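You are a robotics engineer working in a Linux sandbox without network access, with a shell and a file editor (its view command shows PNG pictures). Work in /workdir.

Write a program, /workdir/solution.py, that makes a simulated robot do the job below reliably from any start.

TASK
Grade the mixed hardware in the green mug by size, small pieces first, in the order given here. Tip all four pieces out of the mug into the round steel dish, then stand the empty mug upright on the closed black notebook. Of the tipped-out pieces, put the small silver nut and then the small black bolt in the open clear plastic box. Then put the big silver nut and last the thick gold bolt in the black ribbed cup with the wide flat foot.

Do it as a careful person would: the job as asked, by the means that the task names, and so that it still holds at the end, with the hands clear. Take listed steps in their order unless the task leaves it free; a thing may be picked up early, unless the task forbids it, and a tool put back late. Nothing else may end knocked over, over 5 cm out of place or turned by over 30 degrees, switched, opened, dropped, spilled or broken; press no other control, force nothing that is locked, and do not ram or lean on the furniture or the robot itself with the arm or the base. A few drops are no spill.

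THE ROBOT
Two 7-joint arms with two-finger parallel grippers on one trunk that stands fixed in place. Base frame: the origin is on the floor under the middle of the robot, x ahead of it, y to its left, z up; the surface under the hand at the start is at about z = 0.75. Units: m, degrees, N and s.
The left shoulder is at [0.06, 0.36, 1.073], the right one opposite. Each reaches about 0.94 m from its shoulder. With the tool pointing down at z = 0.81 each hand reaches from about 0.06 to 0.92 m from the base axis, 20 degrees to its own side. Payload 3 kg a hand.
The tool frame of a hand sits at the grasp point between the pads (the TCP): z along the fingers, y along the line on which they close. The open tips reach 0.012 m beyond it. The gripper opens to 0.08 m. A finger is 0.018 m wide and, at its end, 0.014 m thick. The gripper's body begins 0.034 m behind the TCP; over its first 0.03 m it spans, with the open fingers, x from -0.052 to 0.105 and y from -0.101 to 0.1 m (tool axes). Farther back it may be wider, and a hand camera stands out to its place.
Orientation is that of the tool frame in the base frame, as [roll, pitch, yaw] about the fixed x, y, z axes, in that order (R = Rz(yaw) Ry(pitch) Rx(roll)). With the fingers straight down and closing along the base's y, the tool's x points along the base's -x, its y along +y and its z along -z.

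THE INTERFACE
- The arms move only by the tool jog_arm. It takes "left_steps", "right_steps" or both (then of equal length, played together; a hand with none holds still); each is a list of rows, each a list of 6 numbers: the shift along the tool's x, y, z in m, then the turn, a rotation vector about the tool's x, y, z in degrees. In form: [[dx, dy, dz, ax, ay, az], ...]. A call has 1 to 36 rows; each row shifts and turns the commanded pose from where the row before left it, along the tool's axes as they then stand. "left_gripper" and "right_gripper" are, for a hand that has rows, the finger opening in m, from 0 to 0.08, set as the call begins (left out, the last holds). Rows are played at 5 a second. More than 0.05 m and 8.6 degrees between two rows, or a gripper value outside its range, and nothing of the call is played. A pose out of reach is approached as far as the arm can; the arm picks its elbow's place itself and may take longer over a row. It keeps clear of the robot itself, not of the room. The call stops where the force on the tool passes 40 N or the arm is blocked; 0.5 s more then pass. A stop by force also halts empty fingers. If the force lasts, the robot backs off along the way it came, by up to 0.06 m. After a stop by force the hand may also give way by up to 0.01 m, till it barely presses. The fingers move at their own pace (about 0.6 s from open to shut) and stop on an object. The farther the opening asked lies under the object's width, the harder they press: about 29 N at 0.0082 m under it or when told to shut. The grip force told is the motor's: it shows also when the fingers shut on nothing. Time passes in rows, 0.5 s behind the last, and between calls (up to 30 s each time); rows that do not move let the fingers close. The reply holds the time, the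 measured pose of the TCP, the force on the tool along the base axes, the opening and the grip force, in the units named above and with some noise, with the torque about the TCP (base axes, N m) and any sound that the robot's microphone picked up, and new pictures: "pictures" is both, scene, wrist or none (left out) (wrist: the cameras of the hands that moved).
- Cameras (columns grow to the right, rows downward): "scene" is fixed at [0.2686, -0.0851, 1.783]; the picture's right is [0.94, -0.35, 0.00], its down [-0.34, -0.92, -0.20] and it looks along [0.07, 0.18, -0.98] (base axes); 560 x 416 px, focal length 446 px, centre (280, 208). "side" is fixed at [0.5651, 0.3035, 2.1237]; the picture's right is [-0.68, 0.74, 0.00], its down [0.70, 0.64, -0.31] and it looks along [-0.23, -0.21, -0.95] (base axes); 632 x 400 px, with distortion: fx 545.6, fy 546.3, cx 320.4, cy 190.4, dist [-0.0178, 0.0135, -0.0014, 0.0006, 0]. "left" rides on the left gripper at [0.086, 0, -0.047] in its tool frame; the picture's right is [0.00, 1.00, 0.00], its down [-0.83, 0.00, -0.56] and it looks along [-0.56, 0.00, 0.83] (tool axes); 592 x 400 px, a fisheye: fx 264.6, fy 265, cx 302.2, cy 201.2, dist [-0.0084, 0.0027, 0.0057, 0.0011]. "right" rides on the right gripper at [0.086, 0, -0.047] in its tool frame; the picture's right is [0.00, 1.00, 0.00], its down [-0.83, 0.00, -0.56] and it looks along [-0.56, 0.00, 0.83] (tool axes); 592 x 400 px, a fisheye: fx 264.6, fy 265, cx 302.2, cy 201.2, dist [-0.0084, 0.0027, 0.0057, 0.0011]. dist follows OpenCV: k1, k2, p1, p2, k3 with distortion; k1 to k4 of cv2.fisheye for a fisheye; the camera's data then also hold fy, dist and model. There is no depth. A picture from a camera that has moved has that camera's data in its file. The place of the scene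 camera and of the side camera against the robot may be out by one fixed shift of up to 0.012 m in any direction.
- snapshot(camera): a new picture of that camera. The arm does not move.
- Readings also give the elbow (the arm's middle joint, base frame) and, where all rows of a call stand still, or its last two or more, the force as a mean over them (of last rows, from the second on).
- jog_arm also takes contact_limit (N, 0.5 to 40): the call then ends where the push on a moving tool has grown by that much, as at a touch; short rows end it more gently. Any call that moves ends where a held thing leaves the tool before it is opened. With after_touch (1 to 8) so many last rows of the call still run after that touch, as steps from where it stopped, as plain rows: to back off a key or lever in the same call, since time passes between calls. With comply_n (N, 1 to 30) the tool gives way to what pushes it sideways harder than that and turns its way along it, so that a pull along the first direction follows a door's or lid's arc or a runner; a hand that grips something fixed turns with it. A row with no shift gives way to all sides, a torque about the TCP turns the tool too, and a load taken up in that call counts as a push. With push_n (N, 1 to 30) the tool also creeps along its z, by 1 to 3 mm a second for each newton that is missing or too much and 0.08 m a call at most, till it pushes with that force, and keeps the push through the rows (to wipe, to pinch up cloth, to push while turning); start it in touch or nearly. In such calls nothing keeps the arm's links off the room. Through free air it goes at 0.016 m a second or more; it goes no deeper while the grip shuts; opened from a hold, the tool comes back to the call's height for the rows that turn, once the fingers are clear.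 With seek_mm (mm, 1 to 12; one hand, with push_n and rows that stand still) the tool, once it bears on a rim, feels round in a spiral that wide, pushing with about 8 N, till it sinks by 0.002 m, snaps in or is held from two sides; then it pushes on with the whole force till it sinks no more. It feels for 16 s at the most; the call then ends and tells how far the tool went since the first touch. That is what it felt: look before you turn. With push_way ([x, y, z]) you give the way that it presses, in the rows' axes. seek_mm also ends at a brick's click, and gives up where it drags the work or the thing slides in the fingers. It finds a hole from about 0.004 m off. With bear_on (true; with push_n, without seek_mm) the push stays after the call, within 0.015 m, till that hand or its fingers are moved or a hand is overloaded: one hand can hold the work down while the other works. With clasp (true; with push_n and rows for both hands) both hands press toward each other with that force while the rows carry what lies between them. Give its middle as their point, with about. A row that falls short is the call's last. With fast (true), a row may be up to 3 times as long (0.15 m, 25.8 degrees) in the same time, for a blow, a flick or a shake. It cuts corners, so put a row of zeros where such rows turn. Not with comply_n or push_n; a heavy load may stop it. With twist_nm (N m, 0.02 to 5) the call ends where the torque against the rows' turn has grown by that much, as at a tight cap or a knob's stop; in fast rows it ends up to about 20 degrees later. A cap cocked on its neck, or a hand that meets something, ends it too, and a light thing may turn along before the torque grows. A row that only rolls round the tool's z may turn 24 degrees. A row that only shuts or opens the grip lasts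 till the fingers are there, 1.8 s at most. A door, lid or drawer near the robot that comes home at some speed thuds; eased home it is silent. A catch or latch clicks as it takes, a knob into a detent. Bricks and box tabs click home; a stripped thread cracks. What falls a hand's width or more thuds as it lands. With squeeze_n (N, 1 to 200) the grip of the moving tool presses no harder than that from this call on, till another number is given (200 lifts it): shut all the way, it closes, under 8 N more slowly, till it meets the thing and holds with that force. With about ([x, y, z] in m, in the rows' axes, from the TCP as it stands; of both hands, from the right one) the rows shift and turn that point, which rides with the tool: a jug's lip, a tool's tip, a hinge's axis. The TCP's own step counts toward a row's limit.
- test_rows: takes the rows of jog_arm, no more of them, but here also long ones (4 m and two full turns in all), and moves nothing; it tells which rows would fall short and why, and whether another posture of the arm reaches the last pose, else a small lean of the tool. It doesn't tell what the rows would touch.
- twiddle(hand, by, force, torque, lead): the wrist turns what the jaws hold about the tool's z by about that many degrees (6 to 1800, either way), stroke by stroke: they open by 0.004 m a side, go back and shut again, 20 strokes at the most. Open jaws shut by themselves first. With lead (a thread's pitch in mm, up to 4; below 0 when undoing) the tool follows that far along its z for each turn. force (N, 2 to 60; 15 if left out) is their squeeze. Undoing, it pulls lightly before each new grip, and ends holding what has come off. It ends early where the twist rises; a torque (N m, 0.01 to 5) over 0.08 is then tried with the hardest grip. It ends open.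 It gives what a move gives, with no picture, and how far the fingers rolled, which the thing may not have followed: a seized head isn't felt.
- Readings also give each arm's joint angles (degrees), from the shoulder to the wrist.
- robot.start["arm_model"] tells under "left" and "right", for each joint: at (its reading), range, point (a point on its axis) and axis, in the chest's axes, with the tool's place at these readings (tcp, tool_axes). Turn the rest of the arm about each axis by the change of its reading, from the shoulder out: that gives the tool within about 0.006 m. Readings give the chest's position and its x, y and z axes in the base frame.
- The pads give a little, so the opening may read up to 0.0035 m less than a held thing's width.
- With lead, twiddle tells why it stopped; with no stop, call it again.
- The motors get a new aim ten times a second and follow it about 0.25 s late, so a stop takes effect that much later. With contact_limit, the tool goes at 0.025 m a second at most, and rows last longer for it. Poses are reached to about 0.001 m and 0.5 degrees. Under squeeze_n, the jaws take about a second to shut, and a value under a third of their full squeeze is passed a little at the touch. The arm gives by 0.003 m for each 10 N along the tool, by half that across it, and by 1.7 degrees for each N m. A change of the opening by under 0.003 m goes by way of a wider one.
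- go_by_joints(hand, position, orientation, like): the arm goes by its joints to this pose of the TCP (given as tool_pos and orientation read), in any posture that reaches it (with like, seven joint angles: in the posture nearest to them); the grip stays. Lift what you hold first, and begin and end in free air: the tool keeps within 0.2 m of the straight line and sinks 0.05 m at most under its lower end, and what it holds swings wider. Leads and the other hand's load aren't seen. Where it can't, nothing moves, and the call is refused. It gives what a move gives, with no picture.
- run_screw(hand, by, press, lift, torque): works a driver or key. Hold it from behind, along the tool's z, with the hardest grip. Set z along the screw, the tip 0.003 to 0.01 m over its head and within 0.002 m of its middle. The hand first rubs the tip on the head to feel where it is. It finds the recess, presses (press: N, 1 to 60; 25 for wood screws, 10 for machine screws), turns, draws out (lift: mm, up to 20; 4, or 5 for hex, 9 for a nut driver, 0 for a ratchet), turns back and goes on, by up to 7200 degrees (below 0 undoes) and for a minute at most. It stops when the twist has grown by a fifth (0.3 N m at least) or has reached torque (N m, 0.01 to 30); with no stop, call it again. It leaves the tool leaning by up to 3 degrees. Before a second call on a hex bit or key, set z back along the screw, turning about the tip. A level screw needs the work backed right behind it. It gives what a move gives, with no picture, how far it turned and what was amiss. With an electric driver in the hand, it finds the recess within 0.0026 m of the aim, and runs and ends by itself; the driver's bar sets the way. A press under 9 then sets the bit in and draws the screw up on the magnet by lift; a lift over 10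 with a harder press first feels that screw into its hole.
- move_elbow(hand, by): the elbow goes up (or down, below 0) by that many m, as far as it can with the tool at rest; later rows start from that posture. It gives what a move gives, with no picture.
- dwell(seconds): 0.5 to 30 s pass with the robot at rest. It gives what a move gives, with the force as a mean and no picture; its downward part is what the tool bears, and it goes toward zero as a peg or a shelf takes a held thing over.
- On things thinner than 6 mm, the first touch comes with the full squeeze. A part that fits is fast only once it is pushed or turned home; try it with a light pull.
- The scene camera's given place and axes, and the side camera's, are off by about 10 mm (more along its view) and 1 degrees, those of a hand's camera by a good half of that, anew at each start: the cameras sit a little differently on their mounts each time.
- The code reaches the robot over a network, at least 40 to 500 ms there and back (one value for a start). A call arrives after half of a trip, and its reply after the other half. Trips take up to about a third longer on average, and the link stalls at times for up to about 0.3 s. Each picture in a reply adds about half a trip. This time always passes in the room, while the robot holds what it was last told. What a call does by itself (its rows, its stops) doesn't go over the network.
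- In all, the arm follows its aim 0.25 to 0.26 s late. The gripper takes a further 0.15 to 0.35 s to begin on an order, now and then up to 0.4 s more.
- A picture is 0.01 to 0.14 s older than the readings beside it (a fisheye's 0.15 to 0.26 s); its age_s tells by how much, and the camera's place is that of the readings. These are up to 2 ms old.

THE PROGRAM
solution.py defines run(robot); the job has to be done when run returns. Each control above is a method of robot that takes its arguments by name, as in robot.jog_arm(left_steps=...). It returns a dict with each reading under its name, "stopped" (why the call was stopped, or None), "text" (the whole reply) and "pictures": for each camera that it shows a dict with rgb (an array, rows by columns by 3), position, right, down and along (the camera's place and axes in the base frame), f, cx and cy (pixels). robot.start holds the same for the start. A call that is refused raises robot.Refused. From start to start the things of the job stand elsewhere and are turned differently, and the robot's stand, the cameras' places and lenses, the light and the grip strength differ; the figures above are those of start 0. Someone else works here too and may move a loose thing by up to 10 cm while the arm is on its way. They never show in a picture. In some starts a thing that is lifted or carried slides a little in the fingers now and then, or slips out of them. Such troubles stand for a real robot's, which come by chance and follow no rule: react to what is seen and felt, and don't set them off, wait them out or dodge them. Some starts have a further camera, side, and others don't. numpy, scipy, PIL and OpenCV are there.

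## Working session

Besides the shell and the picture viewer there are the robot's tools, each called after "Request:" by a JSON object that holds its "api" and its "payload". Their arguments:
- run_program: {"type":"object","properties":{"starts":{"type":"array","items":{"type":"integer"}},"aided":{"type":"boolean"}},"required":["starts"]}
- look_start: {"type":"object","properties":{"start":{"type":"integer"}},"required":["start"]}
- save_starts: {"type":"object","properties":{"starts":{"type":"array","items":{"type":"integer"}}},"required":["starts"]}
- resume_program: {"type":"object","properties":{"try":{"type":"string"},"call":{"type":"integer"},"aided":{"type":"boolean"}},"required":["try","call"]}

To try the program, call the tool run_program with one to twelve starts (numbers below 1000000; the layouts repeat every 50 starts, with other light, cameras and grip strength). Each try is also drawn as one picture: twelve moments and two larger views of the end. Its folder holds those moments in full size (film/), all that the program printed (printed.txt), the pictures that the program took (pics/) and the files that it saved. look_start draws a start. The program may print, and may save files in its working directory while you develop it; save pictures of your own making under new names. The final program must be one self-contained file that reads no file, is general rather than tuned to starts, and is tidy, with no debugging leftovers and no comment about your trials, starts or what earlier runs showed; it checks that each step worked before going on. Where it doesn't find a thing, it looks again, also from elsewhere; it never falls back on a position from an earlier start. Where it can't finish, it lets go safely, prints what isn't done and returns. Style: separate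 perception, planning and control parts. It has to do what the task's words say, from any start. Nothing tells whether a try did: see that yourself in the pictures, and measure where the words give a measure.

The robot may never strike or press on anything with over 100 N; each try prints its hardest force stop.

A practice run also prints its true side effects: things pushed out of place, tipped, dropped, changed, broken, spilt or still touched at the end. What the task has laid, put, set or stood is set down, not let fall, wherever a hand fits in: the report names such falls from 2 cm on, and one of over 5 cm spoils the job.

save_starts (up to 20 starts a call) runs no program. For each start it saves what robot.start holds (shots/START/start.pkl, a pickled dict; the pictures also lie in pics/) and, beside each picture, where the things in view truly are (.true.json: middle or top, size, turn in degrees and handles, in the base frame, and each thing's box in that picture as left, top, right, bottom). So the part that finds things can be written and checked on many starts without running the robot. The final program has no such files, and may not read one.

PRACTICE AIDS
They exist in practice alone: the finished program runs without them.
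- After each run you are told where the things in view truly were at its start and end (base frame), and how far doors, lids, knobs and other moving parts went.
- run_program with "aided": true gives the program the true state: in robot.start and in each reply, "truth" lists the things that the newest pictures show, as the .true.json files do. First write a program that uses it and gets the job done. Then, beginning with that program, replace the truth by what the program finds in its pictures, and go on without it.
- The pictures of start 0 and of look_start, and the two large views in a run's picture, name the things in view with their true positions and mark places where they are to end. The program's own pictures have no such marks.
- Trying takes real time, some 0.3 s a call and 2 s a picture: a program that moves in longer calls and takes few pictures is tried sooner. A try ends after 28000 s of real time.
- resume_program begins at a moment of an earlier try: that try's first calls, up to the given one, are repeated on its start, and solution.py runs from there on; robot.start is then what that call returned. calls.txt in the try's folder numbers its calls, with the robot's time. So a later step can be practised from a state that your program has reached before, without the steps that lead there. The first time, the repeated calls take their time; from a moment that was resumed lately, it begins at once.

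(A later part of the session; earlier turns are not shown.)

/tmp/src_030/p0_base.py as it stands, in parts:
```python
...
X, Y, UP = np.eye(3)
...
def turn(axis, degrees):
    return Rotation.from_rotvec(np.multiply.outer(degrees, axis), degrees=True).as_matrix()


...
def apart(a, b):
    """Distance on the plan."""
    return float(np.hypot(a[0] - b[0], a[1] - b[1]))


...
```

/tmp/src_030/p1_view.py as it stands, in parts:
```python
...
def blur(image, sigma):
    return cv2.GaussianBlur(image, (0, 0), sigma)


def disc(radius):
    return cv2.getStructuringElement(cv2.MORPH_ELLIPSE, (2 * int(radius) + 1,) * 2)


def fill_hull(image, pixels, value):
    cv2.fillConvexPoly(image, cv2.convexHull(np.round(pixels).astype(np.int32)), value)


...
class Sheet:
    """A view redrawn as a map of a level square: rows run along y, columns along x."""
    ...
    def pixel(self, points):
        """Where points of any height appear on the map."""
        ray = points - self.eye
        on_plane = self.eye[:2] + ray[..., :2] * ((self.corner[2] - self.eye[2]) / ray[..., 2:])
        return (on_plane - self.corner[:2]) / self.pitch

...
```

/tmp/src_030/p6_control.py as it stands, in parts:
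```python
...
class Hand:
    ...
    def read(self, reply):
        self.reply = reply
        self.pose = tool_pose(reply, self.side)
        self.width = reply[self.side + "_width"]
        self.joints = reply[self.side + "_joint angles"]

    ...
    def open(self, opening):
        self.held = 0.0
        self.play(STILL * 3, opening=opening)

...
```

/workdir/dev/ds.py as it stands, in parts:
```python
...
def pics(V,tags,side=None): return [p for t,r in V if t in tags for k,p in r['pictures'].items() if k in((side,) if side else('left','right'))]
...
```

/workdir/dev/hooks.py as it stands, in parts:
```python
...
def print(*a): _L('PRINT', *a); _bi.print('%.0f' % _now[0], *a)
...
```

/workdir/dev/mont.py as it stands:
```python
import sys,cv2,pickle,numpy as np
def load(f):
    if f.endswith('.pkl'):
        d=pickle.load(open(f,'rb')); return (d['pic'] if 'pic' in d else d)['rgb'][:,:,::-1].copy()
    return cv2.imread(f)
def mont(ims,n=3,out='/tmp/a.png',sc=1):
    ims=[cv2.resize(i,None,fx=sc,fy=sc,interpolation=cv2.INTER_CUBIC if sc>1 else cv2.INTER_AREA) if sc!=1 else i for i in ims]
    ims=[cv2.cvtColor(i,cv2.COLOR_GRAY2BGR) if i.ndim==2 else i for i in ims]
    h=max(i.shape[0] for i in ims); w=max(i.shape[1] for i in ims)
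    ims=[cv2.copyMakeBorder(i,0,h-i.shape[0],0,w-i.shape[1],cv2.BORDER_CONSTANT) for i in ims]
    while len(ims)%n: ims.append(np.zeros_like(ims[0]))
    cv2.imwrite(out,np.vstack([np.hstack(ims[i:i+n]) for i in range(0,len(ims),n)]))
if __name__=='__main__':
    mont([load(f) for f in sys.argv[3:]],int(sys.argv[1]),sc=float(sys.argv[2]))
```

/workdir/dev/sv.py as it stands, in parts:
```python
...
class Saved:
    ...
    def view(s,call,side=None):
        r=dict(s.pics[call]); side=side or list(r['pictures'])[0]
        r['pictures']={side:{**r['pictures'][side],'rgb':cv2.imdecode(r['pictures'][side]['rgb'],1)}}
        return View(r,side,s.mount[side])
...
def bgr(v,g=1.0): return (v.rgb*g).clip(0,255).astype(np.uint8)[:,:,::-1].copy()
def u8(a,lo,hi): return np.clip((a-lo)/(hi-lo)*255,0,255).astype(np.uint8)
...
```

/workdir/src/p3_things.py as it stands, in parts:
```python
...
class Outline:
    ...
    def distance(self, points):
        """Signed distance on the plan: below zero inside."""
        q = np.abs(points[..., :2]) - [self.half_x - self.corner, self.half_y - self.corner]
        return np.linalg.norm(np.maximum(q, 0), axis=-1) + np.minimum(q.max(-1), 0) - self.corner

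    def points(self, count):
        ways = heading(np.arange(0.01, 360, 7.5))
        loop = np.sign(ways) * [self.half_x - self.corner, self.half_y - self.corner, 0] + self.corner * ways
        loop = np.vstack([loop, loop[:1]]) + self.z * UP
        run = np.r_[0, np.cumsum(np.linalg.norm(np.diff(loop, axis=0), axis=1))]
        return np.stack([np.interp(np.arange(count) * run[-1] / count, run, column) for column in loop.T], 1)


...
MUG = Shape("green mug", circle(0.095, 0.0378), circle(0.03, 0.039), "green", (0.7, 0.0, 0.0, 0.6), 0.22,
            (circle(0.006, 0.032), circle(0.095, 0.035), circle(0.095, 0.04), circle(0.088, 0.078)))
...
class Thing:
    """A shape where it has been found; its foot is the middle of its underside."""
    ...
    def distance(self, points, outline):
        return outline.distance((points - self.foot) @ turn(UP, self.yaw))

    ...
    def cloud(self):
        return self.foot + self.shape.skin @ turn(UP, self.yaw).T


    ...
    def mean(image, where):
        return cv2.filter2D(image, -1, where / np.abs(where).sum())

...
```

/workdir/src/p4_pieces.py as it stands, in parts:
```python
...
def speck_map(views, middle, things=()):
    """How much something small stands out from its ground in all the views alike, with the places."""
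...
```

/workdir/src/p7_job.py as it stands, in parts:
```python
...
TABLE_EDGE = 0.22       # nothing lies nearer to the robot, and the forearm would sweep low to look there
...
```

Request:
{"api": "run_program", "payload": {"starts": [310,318,330,332], "aided": true}}

```text
start 310: the program ran to its end; ended at 1858 s after 549 calls; force stops 0; side effects: none; picture: runs/034_start310/film.png
truly, at the start (base frame, m): mug middle [0.35, -0.298, 0.797], turned -90.0 degrees; steel parts dish middle [0.315, -0.098, 0.771], turned 64.0 degrees; notebook middle [0.56, -0.21, 0.756], turned -90.0 degrees; spares box middle [0.293, 0.388, 0.78], turned -107.0 degrees; ten-millimetre nut middle [0.346, -0.262, 0.761], turned -90.0 degrees; ribbed end cap middle [0.55, -0.035, 0.762], turned -48.0 degrees; short eight-millimetre bolt middle [0.371, -0.284, 0.762], turned -90.0 degrees; big silver bolt middle [0.55, -0.4, 0.771], turned -78.0 degrees; big silver nut middle [0.55, -0.4, 0.765], turned -78.0 degrees; yellow bolt middle [0.515, -0.34, 0.768], turned -78.0 degrees; soldering iron middle [0.644, -0.615, 0.793], turned -90.0 degrees
truly, at the end (base frame, m): mug middle [0.547, -0.22, 0.81], turned -141.0 degrees; steel parts dish middle [0.31, -0.099, 0.771], turned 69.0 degrees; notebook middle [0.56, -0.21, 0.756], turned -90.0 degrees; six-millimetre nut middle [0.274, 0.298, 0.752], turned -135.0 degrees; spares box middle [0.293, 0.388, 0.78], turned -107.0 degrees; short five-millimetre bolt middle [0.284, -0.088, 0.767], turned 101.0 degrees; ten-millimetre nut middle [0.309, -0.125, 0.768], turned 58.0 degrees; ribbed end cap middle [0.55, -0.035, 0.762], turned -48.0 degrees; short eight-millimetre bolt middle [0.345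, -0.1, 0.769], turned 92.0 degrees; big silver bolt middle [0.55, -0.4, 0.771], turned -78.0 degrees; big silver nut middle [0.55, -0.4, 0.765], turned -78.0 degrees; yellow bolt middle [0.515, -0.34, 0.768], turned -78.0 degrees; yellow nut middle [0.515, -0.34, 0.764], turned -78.0 degrees; soldering iron middle [0.644, -0.615, 0.793], turned -90.0 degrees; green circuit board middle [0.63, -0.5, 0.76], turned -82.0 degrees; black controller box cord middle [0.667, 0.478, 0.764]
truly, parts that move: controller power button slides from 0 (shut) to 2 (open) mm: -0 at the start, -0 to -0 on the way, -0 at the end; touch pad slides from 0 (shut) to 1 (open) mm: -0 at the start, -0 to -0 on the way, -0 at the end
161 the small silver nut is not in the clear box: it has slipped from the fingers; trying again
247 the small silver nut is not in the clear box: the fingers have missed the small silver nut; trying again
332 the small silver nut is not in the clear box: the small silver nut is nowhere to be seen; trying again
598 the small silver nut is not in the clear box: the fingers have missed the small silver nut; trying again
689 the small silver nut is not in the clear box: the fingers have missed the small silver nut; trying again
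773 the small silver nut is not in the clear box: the small silver nut is nowhere to be seen; trying again
1040 the small silver nut is not in the clear box: the fingers have missed the small silver nut; trying again
1132 the small silver nut is not in the clear box: the fingers have missed the small silver nut; trying again
1234 the small silver nut is not in the clear box: the fingers have missed the small silver nut; trying again
1318 the small silver nut is not in the clear box: the fingers have missed the small silver nut; trying again
1398 the small silver nut is not in the clear box: the arm was stopped; trying again
1485 the small silver nut is not in the clear box: the fingers have missed the small silver nut; trying again
1569 the small silver nut is not in the clear box: the fingers have missed the small silver nut; trying again
1670 the small silver nut is not in the clear box: the fingers have missed the small silver nut; trying again
1755 the small silver nut is not in the clear box: the fingers have missed the small silver nut; trying again
1854 the small silver nut is not in the clear box: the fingers have missed the small silver nut; trying again
1854 Stopped: the small silver nut is not in the clear box. Not done: put the small silver nut in the clear box; put the small black bolt in the clear box; put the big silver nut in the black cup; put the thick gold bolt in the black cup.

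start 318: the program ran to its end; ended at 1314 s after 370 calls; force stops 0; side effects: none; picture: runs/034_start318/film.png
truly, at the start (base frame, m): mug middle [0.35, -0.298, 0.797], turned -90.0 degrees; steel parts dish middle [0.296, -0.084, 0.771], turned 46.0 degrees; notebook middle [0.587, -0.166, 0.756], turned -82.0 degrees; spares box middle [0.3, 0.195, 0.78], turned -94.0 degrees; ten-millimetre nut middle [0.346, -0.262, 0.761], turned -90.0 degrees; ribbed end cap middle [0.77, 0.122, 0.762], turned -89.0 degrees; short eight-millimetre bolt middle [0.371, -0.284, 0.762], turned -90.0 degrees; yellow bolt middle [0.515, -0.34, 0.768], turned -78.0 degrees; yellow nut middle [0.515, -0.34, 0.764], turned -78.0 degrees; big silver bolt middle [0.55, -0.4, 0.771], turned -78.0 degrees; big silver nut middle [0.55, -0.4, 0.765], turned -78.0 degrees; vented controller lid middle [0.559, 0.228, 0.784], turned -61.0 degrees; black controller box middle [0.566, 0.231, 0.766], turned -69.0 degrees; green circuit board middle [0.63, -0.5, 0.76], turned -82.0 degrees; soldering iron middle [0.644, -0.615, 0.793], turned -90.0 degrees; soldering iron rest middle [0.65, -0.615, 0.778], turned -90.0 degrees
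truly, at the end (base frame, m): mug middle [0.575, -0.177, 0.81], turned -138.0 degrees; steel parts dish middle [0.29, -0.083, 0.771], turned 47.0 degrees; notebook middle [0.588, -0.166, 0.756], turned -82.0 degrees; six-millimetre nut middle [0.378, 0.233, 0.756], turned 158.0 degrees; spares box middle [0.379, 0.234, 0.78], turned -92.0 degrees; short five-millimetre bolt middle [0.378, 0.259, 0.757], turned 42.0 degrees; ten-millimetre nut middle [0.77, 0.122, 0.758], turned -139.0 degrees; ribbed end cap middle [0.77, 0.122, 0.762], turned -89.0 degrees; short eight-millimetre bolt middle [0.765, 0.127, 0.766], turned -19.0 degrees; big silver bolt middle [0.55, -0.4, 0.771], turned -78.0 degrees; big silver nut middle [0.55, -0.4, 0.765], turned -78.0 degrees; yellow bolt middle [0.515, -0.34, 0.768], turned -78.0 degrees; yellow nut middle [0.515, -0.34, 0.764], turned -78.0 degrees; soldering iron middle [0.644, -0.615, 0.793], turned -90.0 degrees; green circuit board middle [0.63, -0.5, 0.76], turned -82.0 degrees; black controller box cord middle [0.667, 0.478, 0.764]
truly, parts that move: controller power button slides from 0 (shut) to 2 (open) mm: -0 at the start, -0 to -0 on the way, -0 at the end; touch pad slides from 0 (shut) to 1 (open) mm: -0 at the start, -0 to -0 on the way, -0 at the end; ctrl key slides from 0 (shut) to 1 (open) mm: -0 at the start, -0 to -0 on the way, -0 at the end
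71 the mug does not stand empty on the notebook: it has slipped from the fingers; trying again
107 the mug does not stand empty on the notebook: it has slipped from the fingers; trying again
135 the mug does not stand empty on the notebook: the arm has fallen short; trying again
253 the small silver nut is not in the clear box: it has slipped from the fingers; trying again
396 the small silver nut is not in the clear box: the fingers have missed the small silver nut; trying again
593 the small black bolt is not in the clear box: it has slipped from the fingers; trying again
669 the small black bolt is not in the clear box: the fingers have missed the small black bolt; trying again
743 the small black bolt is not in the clear box: the fingers have missed the small black bolt; trying again
819 the small black bolt is not in the clear box: the fingers have missed the small black bolt; trying again
1018 the big silver nut is not in the black cup: it has slipped from the fingers; trying again
1164 the thick gold bolt is not in the black cup: it has slipped from the fingers; trying again

start 330: the program ran to its end; ended at 814 s after 205 calls; force stops 0; side effects: none; picture: runs/034_start330/film.png
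truly, at the start (base frame, m): mug middle [0.4, -0.248, 0.797], turned -90.0 degrees; steel parts dish middle [0.377, -0.006, 0.771], turned -173.0 degrees; notebook middle [0.609, -0.138, 0.756], turned 73.0 degrees; six-millimetre nut middle [0.398, -0.248, 0.759], turned -90.0 degrees; spares box middle [0.35, 0.295, 0.78], turned 175.0 degrees; short five-millimetre bolt middle [0.381, -0.239, 0.76], turned -85.0 degrees; ten-millimetre nut middle [0.396, -0.212, 0.761], turned -90.0 degrees; ribbed end cap middle [0.764, 0.098, 0.762], turned 29.0 degrees; short eight-millimetre bolt middle [0.421, -0.234, 0.762], turned -90.0 degrees; vented controller lid middle [0.609, 0.278, 0.784], turned -61.0 degrees; yellow bolt middle [0.565, -0.29, 0.768], turned -78.0 degrees; yellow nut middle [0.565, -0.29, 0.764], turned -78.0 degrees; black controller box middle [0.616, 0.281, 0.766], turned -69.0 degrees; big silver bolt middle [0.6, -0.35, 0.771], turned -78.0 degrees; big silver nut middle [0.6, -0.35, 0.765], turned -78.0 degrees; green circuit board middle [0.68, -0.45, 0.76], turned -82.0 degrees
truly, at the end (base frame, m): mug middle [0.598, -0.151, 0.81], turned -139.0 degrees; steel parts dish middle [0.377, -0.006, 0.771], turned -173.0 degrees; notebook middle [0.609, -0.138, 0.756], turned 73.0 degrees; spares box middle [0.35, 0.295, 0.78], turned 175.0 degrees; short five-millimetre bolt middle [0.404, -0.017, 0.767], turned 82.0 degrees; ten-millimetre nut middle [0.364, 0.006, 0.768], turned -95.0 degrees; ribbed end cap middle [0.764, 0.098, 0.762], turned 29.0 degrees; short eight-millimetre bolt middle [0.354, -0.016, 0.769], turned 121.0 degrees; soldering iron middle [0.694, -0.565, 0.793], turned -90.0 degrees; big silver bolt middle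 [0.6, -0.35, 0.771], turned -78.0 degrees; big silver nut middle [0.6, -0.35, 0.765], turned -78.0 degrees; yellow bolt middle [0.565, -0.29, 0.768], turned -78.0 degrees; yellow nut middle [0.565, -0.29, 0.764], turned -78.0 degrees; vented controller lid middle [0.609, 0.278, 0.784], turned -61.0 degrees; soldering iron cord middle [0.631, -0.651, 0.757]; green circuit board middle [0.68, -0.45, 0.76], turned -82.0 degrees
truly, parts that move: controller power button slides from 0 (shut) to 2 (open) mm: -0 at the start, -0 to -0 on the way, -0 at the end
176 the small silver nut is not in the clear box: it has slipped from the fingers; trying again
252 the small silver nut is not in the clear box: the small silver nut is nowhere to be seen; trying again
526 the small silver nut is not in the clear box: the small silver nut is nowhere to be seen; trying again
802 Stopped: the small silver nut is nowhere to be seen. Not done: put the small silver nut in the clear box; put the small black bolt in the clear box; put the big silver nut in the black cup; put the thick gold bolt in the black cup.

start 332: the program ran to its end; ended at 714 s after 206 calls; force stops 0; side effects: none; picture: runs/034_start332/film.png
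truly, at the start (base frame, m): mug middle [0.35, -0.248, 0.797], turned -90.0 degrees; steel parts dish middle [0.327, -0.008, 0.771], turned 73.0 degrees; notebook middle [0.556, -0.179, 0.756], turned -86.0 degrees; spares box middle [0.339, 0.309, 0.78], turned 52.0 degrees; short five-millimetre bolt middle [0.331, -0.239, 0.76], turned -85.0 degrees; ten-millimetre nut middle [0.346, -0.212, 0.761], turned -90.0 degrees; ribbed end cap middle [0.791, -0.034, 0.762], turned 113.0 degrees; short eight-millimetre bolt middle [0.371, -0.234, 0.762], turned -90.0 degrees; big silver bolt middle [0.55, -0.35, 0.771], turned -78.0 degrees; big silver nut middle [0.55, -0.35, 0.765], turned -78.0 degrees; yellow bolt middle [0.515, -0.29, 0.768], turned -78.0 degrees; yellow nut middle [0.515, -0.29, 0.764], turned -78.0 degrees; soldering iron middle [0.644, -0.565, 0.793], turned -90.0 degrees; green circuit board middle [0.63, -0.45, 0.76], turned -82.0 degrees; soldering iron rest middle [0.65, -0.565, 0.778], turned -90.0 degrees; vented controller lid middle [0.559, 0.278, 0.784], turned -61.0 degrees
truly, at the end (base frame, m): mug middle [0.544, -0.19, 0.81], turned -139.0 degrees; steel parts dish middle [0.326, -0.008, 0.771], turned 74.0 degrees; notebook middle [0.556, -0.179, 0.756], turned -86.0 degrees; spares box middle [0.339, 0.309, 0.78], turned 52.0 degrees; short five-millimetre bolt middle [0.324, 0.268, 0.757], turned -48.0 degrees; ten-millimetre nut middle [0.807, -0.042, 0.758], turned -117.0 degrees; ribbed end cap middle [0.791, -0.034, 0.762], turned 113.0 degrees; short eight-millimetre bolt middle [0.793, -0.035, 0.763], turned 155.0 degrees; soldering iron middle [0.644, -0.565, 0.793], turned -90.0 degrees; big silver bolt middle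 [0.55, -0.35, 0.771], turned -78.0 degrees; big silver nut middle [0.55, -0.35, 0.765], turned -78.0 degrees; yellow bolt middle [0.515, -0.29, 0.768], turned -78.0 degrees; yellow nut middle [0.515, -0.29, 0.764], turned -78.0 degrees; green circuit board middle [0.63, -0.45, 0.76], turned -82.0 degrees; soldering iron cord middle [0.581, -0.651, 0.757]; vented controller lid middle [0.559, 0.278, 0.784], turned -61.0 degrees
truly, parts that move: controller power button slides from 0 (shut) to 2 (open) mm: -0 at the start, -0 to -0 on the way, -0 at the end; touch pad slides from 0 (shut) to 1 (open) mm: -0 at the start, -0 to -0 on the way, -0 at the end; space key slides from 0 (shut) to 1 (open) mm: -0 at the start, -0 to -0 on the way, -0 at the end; ctrl key slides from 0 (shut) to 1 (open) mm: -0 at the start, -0 to -0 on the way, -0 at the end
158 the small silver nut is not in the clear box: it has slipped from the fingers; trying again
340 the small black bolt is not in the clear box: it has slipped from the fingers; trying again
489 the big silver nut is not in the black cup: it has slipped from the fingers; trying again
608 the thick gold bolt is not in the black cup: it has slipped from the fingers; trying again
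```

```bash
cd /workdir && grep -vE "  \. " runs/034_start310/log.txt | sed -n '/FAULT/,$p' | cut -c1-170 | head -40; grep -E "^ *(5[5-9]|6[0-9]|70) " runs/034_start310/log.txt | grep "  \. " | cut -c1-200
```

```text
 35 151.0 FAULT drop small silver nut 0.8
 40 161.0 PRINT the small silver nut is not in the clear box: it has slipped from the fingers; trying again
 45 178.4 find clear box 5 r0.03 z750 0.57 at [292.  386.8] err [-1.  -1.2]
 45 178.4 piece clear box | small silver nut UNSEEN true [-18.  -88.8  -1.4]
 50 195.0 SPECKS 5 [[66.0, 450.0], [29.0, 490.0], [68.0, 270.0]] 1.0s
 55 212.2 SPECKS 5 [[73.0, 263.0], [274.0, 297.0]] 1.1s
 60 230.5 piece table | small silver nut 0.31 tilt 12 at [ 0.7 -0.5  3.7] err [ 0.2 -1.3  2.1]
 60 230.5 grasp small silver nut firm cost 14.9 width 10.8 open 21.1 at [275.5 282.4 769.8] lean 35 0.6s
 66 247.3 PRINT the small silver nut is not in the clear box: the fingers have missed the small silver nut; trying again
 71 261.6 find clear box 5 r0.03 z750 0.58 at [292.  386.8] err [-1.  -1.2]
 71 261.6 piece clear box | small silver nut UNSEEN true [-18.  -88.8  -1.4]
 76 278.3 SPECKS 5 [[66.0, 450.0], [68.0, 270.0]] 1.2s
 81 295.8 SPECKS 5 [[528.0, 179.0], [73.0, 261.0]] 1.5s
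 86 313.7 piece table | small silver nut UNSEEN true [-254.5  119.3    1.6]
 91 331.6 find steel dish 5 r0.03 z750 0.86 at [314.4 -98.4] err [-0.6 -0.4]
 91 331.6 piece steel dish | small silver nut UNSEEN true [-40.4 396.4 -11.9]
 91 331.6 piece steel dish | small black bolt 0.89 tilt 94 at [-47.2 -18.    4.7] err [-0.8 -0.4  0.6]
 91 331.6 piece steel dish | big silver nut 0.43 tilt 5 at [43.6 21.3  4.8] err [ 0.  -0.1  0.7]
 91 331.6 piece steel dish | thick gold bolt 0.99 tilt 93 at [-8.2 20.2  6.9] err [-0.8 -0.2  1.8]
 91 331.6 PRINT the small silver nut is not in the clear box: the small silver nut is nowhere to be seen; trying again
 96 352.9 find steel dish 5 r0.03 z750 0.86 at [314.4 -98.4] err [-0.6 -0.4]
 96 352.9 piece steel dish | small silver nut UNSEEN true [-40.4 396.4 -11.9]
 96 352.9 piece steel dish | small black bolt 0.95 tilt 91 at [-47.  -17.9   5.6] err [-0.6 -0.3  1.5]
 96 352.9 piece steel dish | big silver nut 0.43 tilt 5 at [43.7 21.3  4.7] err [ 0.1 -0.1  0.6]
 96 352.9 piece steel dish | thick gold bolt 0.97 tilt 94 at [-8.1 20.2  6.7] err [-0.7 -0.2  1.6]
 96 352.9 grasp thick gold bolt firm cost -0.0 width 7.8 open 17.9 at [306.3 -78.2 777.2] lean 0 0.4s
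101 373.0 release steel dish at [ -0.1 -24.6  13.3] tips 1.3 lean 0 0.2s
110 396.0 find steel dish 5 r0.03 z750 0.83 at [314.4 -98.4] err [-0.6 -0.4]
110 396.0 piece steel dish | small silver nut UNSEEN true [-40.4 396.4 -11.9]
110 396.0 piece steel dish | small black bolt 0.96 tilt 92 at [-47.4 -18.1   4.5] err [-1.  -0.5  0.4]
110 396.0 piece steel dish | big silver nut 0.43 tilt 3 at [43.4 21.2  4.5] err [-0.2 -0.2  0.4]
110 396.0 piece steel dish | thick gold bolt 1.04 tilt 93 at [  0.3 -25.9   6.6] err [-0.3 -0.3  1.5]
110 396.0 grasp small black bolt  cost 6.9 width 12.3 open 24.2 at [ 280.  -117.7  777.2] lean 0 0.2s
115 413.9 release steel dish at [-7.3 38.9 13.3] tips 1.3 lean 0 0.7s
124 441.7 find steel dish 5 r0.03 z750 0.84 at [309.2 -99.6] err [-0.8 -0.6]
124 441.7 piece steel dish | small silver nut UNSEEN true [-35.2 397.6 -11.9]
124 441.7 piece steel dish | small black bolt 1.03 tilt 92 at [ 5.2 24.1  4. ] err [-0.6 -0.5  0.9]
124 441.7 piece steel dish | big silver nut 0.42 tilt 5 at [42.4 24.4  4.8] err [-0.4 -0.2  0.7]
124 441.7 piece steel dish | thick gold bolt 1.03 tilt 96 at [  2.5 -25.6   6.3] err [-0.3 -0.2  1.2]
124 441.7 grasp big silver nut firm cost 3.1 width 19.2 open 27.5 at [346.4 -78.2 777.2] lean 0 0.3s
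 55 212.2   . l jog 13 {'left_gripper': 0.08} [306.1 143.1 941.4] w79.8 f [-0.9  0.5 -0.6] q [  55  -28  -15  168  -16   39 -148] PIC 
 56 217.1   . l jog 16 {'left_gripper': 0.08} [225.7 277.3 827.5] w79.8 f [-0.4 -0.2  0.2] q [  45   -3  -14  168   -9   54 -103] PIC 
 57 220.3   . l jog 13 {'left_gripper': 0.08} [233.8 278.3 827. ] w79.8 f [-0.5 -0.1  0. ] q [ 41  -3 -11 168  -9  53 -66] PIC 
 58 223.9   . l jog 15 {'left_gripper': 0.08} [276.4 282.4 852.4] w79.8 f [0.4 0.2 0. ] q [ 29 -11  -8 168  -6  50 -17] PIC 
 59 227.1   . l jog 13 {'left_gripper': 0.08} [284.7 309.7 849.8] w79.8 f [ 0.7  0.7 -0.2] q [ 18 -10  -9 168   3  49  23] PIC 
 60 230.5   . l jog 14 {'left_gripper': 0.08} [246.7 335.8 874.8] w79.8 f [-0.5  0.2 -0.1] q [  8 -14  -7 168   5  65  73] PIC 
 61 238.1   . l jog 28 {'left_gripper': 0.0210721326195965} [275.6 282.8 818.4] w21.0 f [-0.1  1.4 -0.1] q [ 33  -2  -1 168 -37  45 -26] PIC 
 62 240.7   . l jog 10 {'contact_limit': 3.0} [275.5 282.3 775.5] w21.0 f [-0.3 -0.1 -0.6] q [ 32  10  -2 165 -43  39 -20]  
 63 242.1   . l jog 4 {'contact_limit': 3.0} [275.7 281.9 770.4] w21.0 f [0.4 0.2 0.7] q [ 32  11  -2 165 -44  38 -19]  
 64 244.4   . l jog 3 {'left_gripper': 0.0} [275.7 282.1 770.5] w0.1 f [ 0.6 -0.6 -0.6] q [ 32  11  -2 165 -44  38 -19]  
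 65 246.0   . l jog 3 {'left_gripper': 0.0210721326195965} [275.7 282.1 770.5] w21.1 f [ 0.6 -1.1 -0.5] q [ 32  11  -2 165 -44  38 -19]  
 66 247.3   . l jog 4  [275.2 281.7 817.4] w21.1 f [-0.3  0.6 -0.1] q [ 33  -1   0 168 -36  45 -26]  
 67 250.1   . l jog 11 {'left_gripper': 0.08} [286.  326.9 863.2] w80.2 f [ 0.  -0.5  0.4] q [ 34 -13 -23 167 -16  55 -89] PIC 
 68 252.3   . l jog 8 {'left_gripper': 0.08} [275.4 357.2 875.2] w80.2 f [ 0.2  0.3 -0.7] q [ 28 -16 -24 167 -15  61 -79] PIC 
 69 254.9   . l jog 10 {'left_gripper': 0.08} [276.2 364.8 861.4] w80.2 f [-0.7  0.1 -0.8] q [ 21 -12 -20 167 -12  57 -45] PIC 
 70 258.4   . l jog 14 {'left_gripper': 0.08} [301.1 384.9 845.3] w80.2 f [0.7 0.1 0.5] q [ 12 -10 -19 168  -6  45   0] PIC 
```

```bash
cd /workdir && grep -vE "  \. " runs/034_start330/log.txt | sed -n '/FAULT/,$p' | cut -c1-150 | head -12; echo; grep -vE "  \. " runs/034_start318/log.txt | grep -E "PRINT|grasp|FAULT|table" | cut -c1-170 | head -40
```

```text
 35 164.8 FAULT drop small silver nut 0.3
 40 175.9 PRINT the small silver nut is not in the clear box: it has slipped from the fingers; trying again
 45 195.8 find clear box 5 r0.03 z750 0.59 at [350. 294.] err [ 0. -1.]
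 45 195.8 piece clear box | small silver nut UNSEEN true [  13.  -211.    -1.1]
 50 215.5 SPECKS 5 [] 1.0s
 55 233.9 SPECKS 5 [] 1.0s
 60 252.3 find steel dish 5 r0.03 z750 0.71 at [378.   -6.4] err [ 1.  -0.4]
 60 252.3 piece steel dish | small silver nut UNSEEN true [-15.   89.4 -11.6]
 60 252.3 piece steel dish | small black bolt 0.97 tilt 95 at [-23.3 -13.4   4.7] err [0.7 0.2 1.2]
 60 252.3 piece steel dish | big silver nut 0.41 tilt 7 at [ 3.  30.9  5.1] err [1.  0.5 0.7]
 60 252.3 piece steel dish | thick gold bolt 0.92 tilt 91 at [-34.6   6.8   7.2] err [1.4 0.4 1.8]
 60 252.3 PRINT the small silver nut is not in the clear box: the small silver nut is nowhere to be seen; trying again

 14  71.4 PRINT the mug does not stand empty on the notebook: it has slipped from the fingers; trying again
 25 107.4 PRINT the mug does not stand empty on the notebook: it has slipped from the fingers; trying again
 33 135.2 PRINT the mug does not stand empty on the notebook: the arm has fallen short; trying again
 58 225.3 grasp small silver nut firm cost 0.1 width 10.4 open 20.6 at [288.6 -82.  777.3] lean 0 0.2s
 63 243.8 FAULT drop small silver nut 0.7
 68 253.1 PRINT the small silver nut is not in the clear box: it has slipped from the fingers; trying again
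 92 351.5 piece table | small silver nut UNSEEN true [-198.3  -66.9    1.5]
 97 370.2 piece table | small silver nut 0.39 tilt 5 at [-0.5 -1.2  3. ] err [ 1.3 -0.3  1.4]
 97 370.2 grasp small silver nut firm cost 0.3 width 11.3 open 21.5 at [334.3 113.7 763.8] lean 0 0.2s
106 396.2 PRINT the small silver nut is not in the clear box: the fingers have missed the small silver nut; trying again
121 450.0 piece table | small silver nut 0.35 tilt 11 at [-0.  -1.3  3.4] err [1.8 0.1 1.9]
121 450.0 grasp small silver nut firm cost 2.5 width 11.6 open 21.8 at [330.3 108.1 763.8] lean 0 0.4s
141 520.0 grasp small black bolt  cost 12.6 width 8.4 open 14.1 at [257.  -92.4 777.3] lean 0 0.2s
141 520.0 grasp big silver nut None 0.4s
141 520.0 grasp small black bolt  cost 12.6 width 8.4 open 14.1 at [257.  -92.4 777.3] lean 0 0.2s
155 563.9 grasp small black bolt firm cost -0.0 width 5.0 open 19.0 at [301.4 -94.6 777.3] lean 0 0.3s
160 583.2 FAULT drop small black bolt 0.7
165 592.8 PRINT the small black bolt is not in the clear box: it has slipped from the fingers; trying again
180 651.9 piece table | small black bolt 0.90 tilt 92 at [ 4.6 -5.1  4.1] err [ 0.6 -0.7  1.5]
180 651.9 grasp small black bolt firm cost 10.3 width 13.8 open 24.7 at [362.8 119.5 766.4] lean 24 0.5s
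186 669.2 PRINT the small black bolt is not in the clear box: the fingers have missed the small black bolt; trying again
201 727.3 piece table | small black bolt 0.90 tilt 90 at [ 5.1 -6.7  4.3] err [0.6 0.2 1.8]
201 727.3 grasp small black bolt firm cost 9.4 width 11.8 open 23.3 at [355.2 119.2 766.4] lean 24 0.4s
207 743.1 PRINT the small black bolt is not in the clear box: the fingers have missed the small black bolt; trying again
222 801.3 piece table | small black bolt 0.85 tilt 92 at [ 2.5 -6.2  4.1] err [1.  0.2 1.6]
222 801.3 grasp small black bolt firm cost 8.3 width 13.0 open 24.5 at [349.  123.3 766.4] lean 24 0.4s
228 819.1 PRINT the small black bolt is not in the clear box: the fingers have missed the small black bolt; trying again
245 879.3 piece table | small black bolt 0.88 tilt 93 at [-1.6  0.5  3.9] err [ 0.4 -0.6  1.4]
245 879.3 grasp small black bolt firm cost 9.3 width 10.6 open 23.7 at [344.7 128.5 766.7] lean 32 0.5s
263 944.5 grasp big silver nut None 0.3s
263 944.5 grasp thick gold bolt firm cost 3.9 width 15.7 open 26.7 at [276.8 -56.2 777.3] lean 0 0.3s
277 987.3 grasp big silver nut firm cost 0.2 width 18.1 open 27.3 at [253.2 -72.1 777.3] lean 0 0.3s
282 1006.1 FAULT drop big silver nut 0.8
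287 1018.2 PRINT the big silver nut is not in the black cup: it has slipped from the fingers; trying again
302 1073.0 piece table | big silver nut 0.31 tilt 1 at [-6.  -7.   4.2] err [1.1 0.  0.7]
302 1073.0 grasp big silver nut firm cost -0.0 width 16.8 open 26.8 at [666.1  84.  763.8] lean 0 0.2s
320 1138.0 grasp thick gold bolt firm cost 0.0 width 8.0 open 18.0 at [310.9 -95.7 777.3] lean 0 0.3s
325 1153.4 FAULT drop thick gold bolt 0.3
330 1164.5 PRINT the thick gold bolt is not in the black cup: it has slipped from the fingers; trying again
345 1220.8 piece table | thick gold bolt UNSEEN true [-179.7 -252.2    4.5]
```

```bash
cd /workdir && cat > dev/t47.py <<'EOF'
exec(open('/workdir/dev/sv.py').read())
ims=[]
for name,tr in (('034_start330',(0.363,0.083)),('033_start280',(0.376,0.080)),('034_start310',(0.274,0.298))):
    S=Saved(name); first=[S.view(c,k) for c in range(7) for k in S.pics[c]['pictures']]
    e=[e for e in S.S if e[0]=='specks'][0]
    views=[S.view(*k) for k in e[2]]; things=[Thing(BYNAME[n],f,y,1) for n,f,y in e[4]]
    now,pl=speck_map(views,e[3],things); old=speck_map(first,e[3])[0]; old2=speck_map(first,e[3],things)[0]
    i,j=np.unravel_index(np.argmin(np.linalg.norm(pl[...,:2]-tr,axis=-1)),now.shape)
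    w=np.s_[i-3:i+4,j-3:j+4]
    print(name,'now %.1f old %.1f old2 %.1f blur %.1f'%(now[w].max(),cv2.dilate(old,disc(4))[i,j],cv2.dilate(old2,disc(4))[i,j],blur(now,20)[i,j]))
    c=np.s_[i-50:i+50,j-50:j+50]
    ims+=[bgr(Sheet(v,e[3],0.36,0.0015))[c] for v in views[:5]]+[u8(now,0,8)[c],u8(old,0,8)[c],u8(old2,0,8)[c]]
mont(ims,8,sc=1.7)
EOF
OMP_NUM_THREADS=1 python3 dev/t47.py
```

```text
034_start330 now 9.3 old 1.5 old2 1.2 blur 3.3
033_start280 now 11.7 old 2.1 old2 1.3 blur 3.5
034_start310 now 7.5 old 5.1 old2 4.5 blur 0.8
```

View /tmp/a.png

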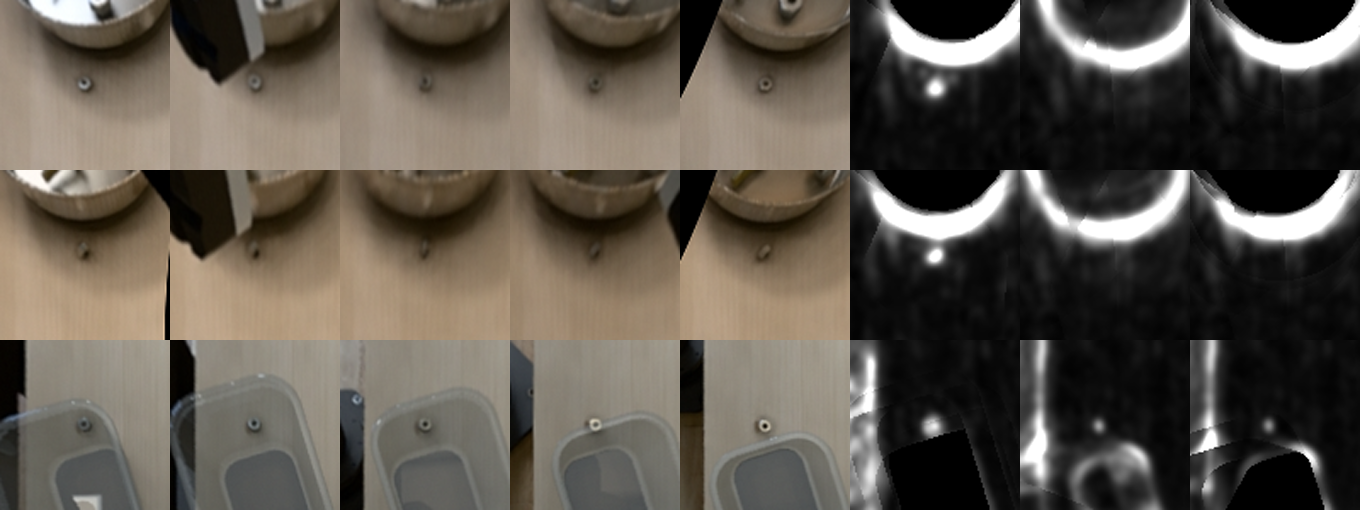

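```bash
cd /workdir && cat > dev/t48.py <<'EOF'
exec(open('/workdir/dev/sv.py').read())
import collections
def smap(views, middle, things=(), er=5, foot=False):
    total, weights = 0.0, 0.3
    for view in views:
        sheet = Sheet(view, middle, 0.36, 0.0015)
        bright = (40 * sheet.log.mean(2)).astype(np.uint8)
        contrast = blur(cv2.absdiff(bright, cv2.medianBlur(bright, 27)).astype(np.float32), 2.0)
        clear = cv2.erode(sheet.clear, disc(5-er))
        for thing in things:
            c=thing.cloud()
            if foot: c=np.vstack([c,thing.foot+thing.shape.base.points(40)*[1,1,0]@turn(UP,thing.yaw).T])
            fill_hull(clear, sheet.pixel(c), 0)
        clear=cv2.erode(clear,disc(er))
        weight = clear / (1 + (sheet.grain / 0.0025) ** 4)
        total, weights = total + weight * np.log1p(contrast), weights + weight
    return np.expm1(total / weights), sheet.points
def variants(first,views,mid,things):
    old=2*cv2.dilate(smap(first,mid)[0],disc(4))
    now,pl=smap(views,mid,things,0); yield 'cur',now-old-3.5*blur(now,20),pl
    yield 'clip',now-old-3.5*blur(np.minimum(now,5),20),pl
    now,pl=smap(views,mid,things,5); yield 'er5',now-old-3.5*blur(now,20),pl
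    now,pl=smap(views,mid,things,3,True); yield 'foot3',now-old-3.5*blur(now,20),pl
    now,pl=smap(views,mid,things,5,True); yield 'foot5',now-old-3.5*blur(now,20),pl
    yield 'foot5clip',now-old-3.5*blur(np.minimum(now,8),20),pl
    old=2*cv2.dilate(smap(first,mid,things,0,True)[0],disc(4)); yield 'foot5old',now-old-3.5*blur(now,20),pl
R=collections.defaultdict(list); labs=[]
for name in sys.argv[1:]:
    S=Saved(name); first=[S.view(c,k) for c in range(7) for k in S.pics[c]['pictures']]; done=collections.Counter()
    for e in [e for e in S.S if e[0]=='specks']:
        things=[Thing(BYNAME[n],f,y,1) for n,f,y in e[4]]; tr={}
        for c in sorted(S.pics):
            if e[1]-6<=c<=e[1]+12:
                for t in S.pics[c].get('truth') or []:
                    if t['name'] in ('six-millimetre nut','short five-millimetre bolt','ten-millimetre nut','short eight-millimetre bolt'): tr.setdefault(t['name'],np.array(t['centre']))
        out=[c for c in tr.values() if c[2]<0.785 and not any(t.distance(c,t.shape.base)<0 for t in things if t.shape is not MUG)]
        if len(out)!=1 or apart(out[0],e[3])>0.25: continue
        key=tuple((out[0][:2]*40).round()); done[key]+=1
        if done[key]>2: continue
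        views=[S.view(*k) for k in e[2]]; labs.append('%s:%d'%(name[-3:],e[1]))
        for lab,st,pl in variants(first,views,e[3],things):
            pk=(st==cv2.dilate(st,disc(20)))&(st>1.5)&(pl[...,0]>TABLE_EDGE)
            o=np.argsort(-st[pk]); hit=[k for k,i in enumerate(o) if apart(pl[pk][i],out[0])<0.02]
            R[lab].append((hit[0] if hit else 9,len(o)-len(hit)))
for lab,r in R.items():
    r=np.array(r); print('%-10s'%lab,len(r),'first',(r[:,0]==0).sum(),'top3',(r[:,0]<3).sum(),'false/scan %.1f'%r[:,1].mean(),'missed',[labs[i] for i in np.flatnonzero(r[:,0]>2)])
EOF
OMP_NUM_THREADS=1 timeout 560 python3 dev/t48.py $(ls runs | grep -E '^03[1-4]')
```

```text
cur        56 first 43 top3 48 false/scan 1.2 missed ['282:144', '280:50', '280:55', '282:144', '306:175', '310:50', '330:50', '330:55']
clip       56 first 40 top3 50 false/scan 3.4 missed ['282:144', '280:55', '282:144', '310:50', '330:50', '330:55']
er5        56 first 46 top3 49 false/scan 1.2 missed ['282:144', '280:50', '280:55', '282:144', '310:50', '330:50', '330:55']
foot3      56 first 48 top3 51 false/scan 1.1 missed ['282:144', '280:55', '282:144', '310:50', '330:55']
foot5      56 first 48 top3 51 false/scan 1.1 missed ['282:144', '280:55', '282:144', '310:50', '330:55']
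foot5clip  56 first 45 top3 51 false/scan 2.1 missed ['282:144', '280:55', '282:144', '310:50', '330:55']
foot5old   56 first 49 top3 52 false/scan 1.2 missed ['282:144', '282:144', '310:50', '330:55']
```

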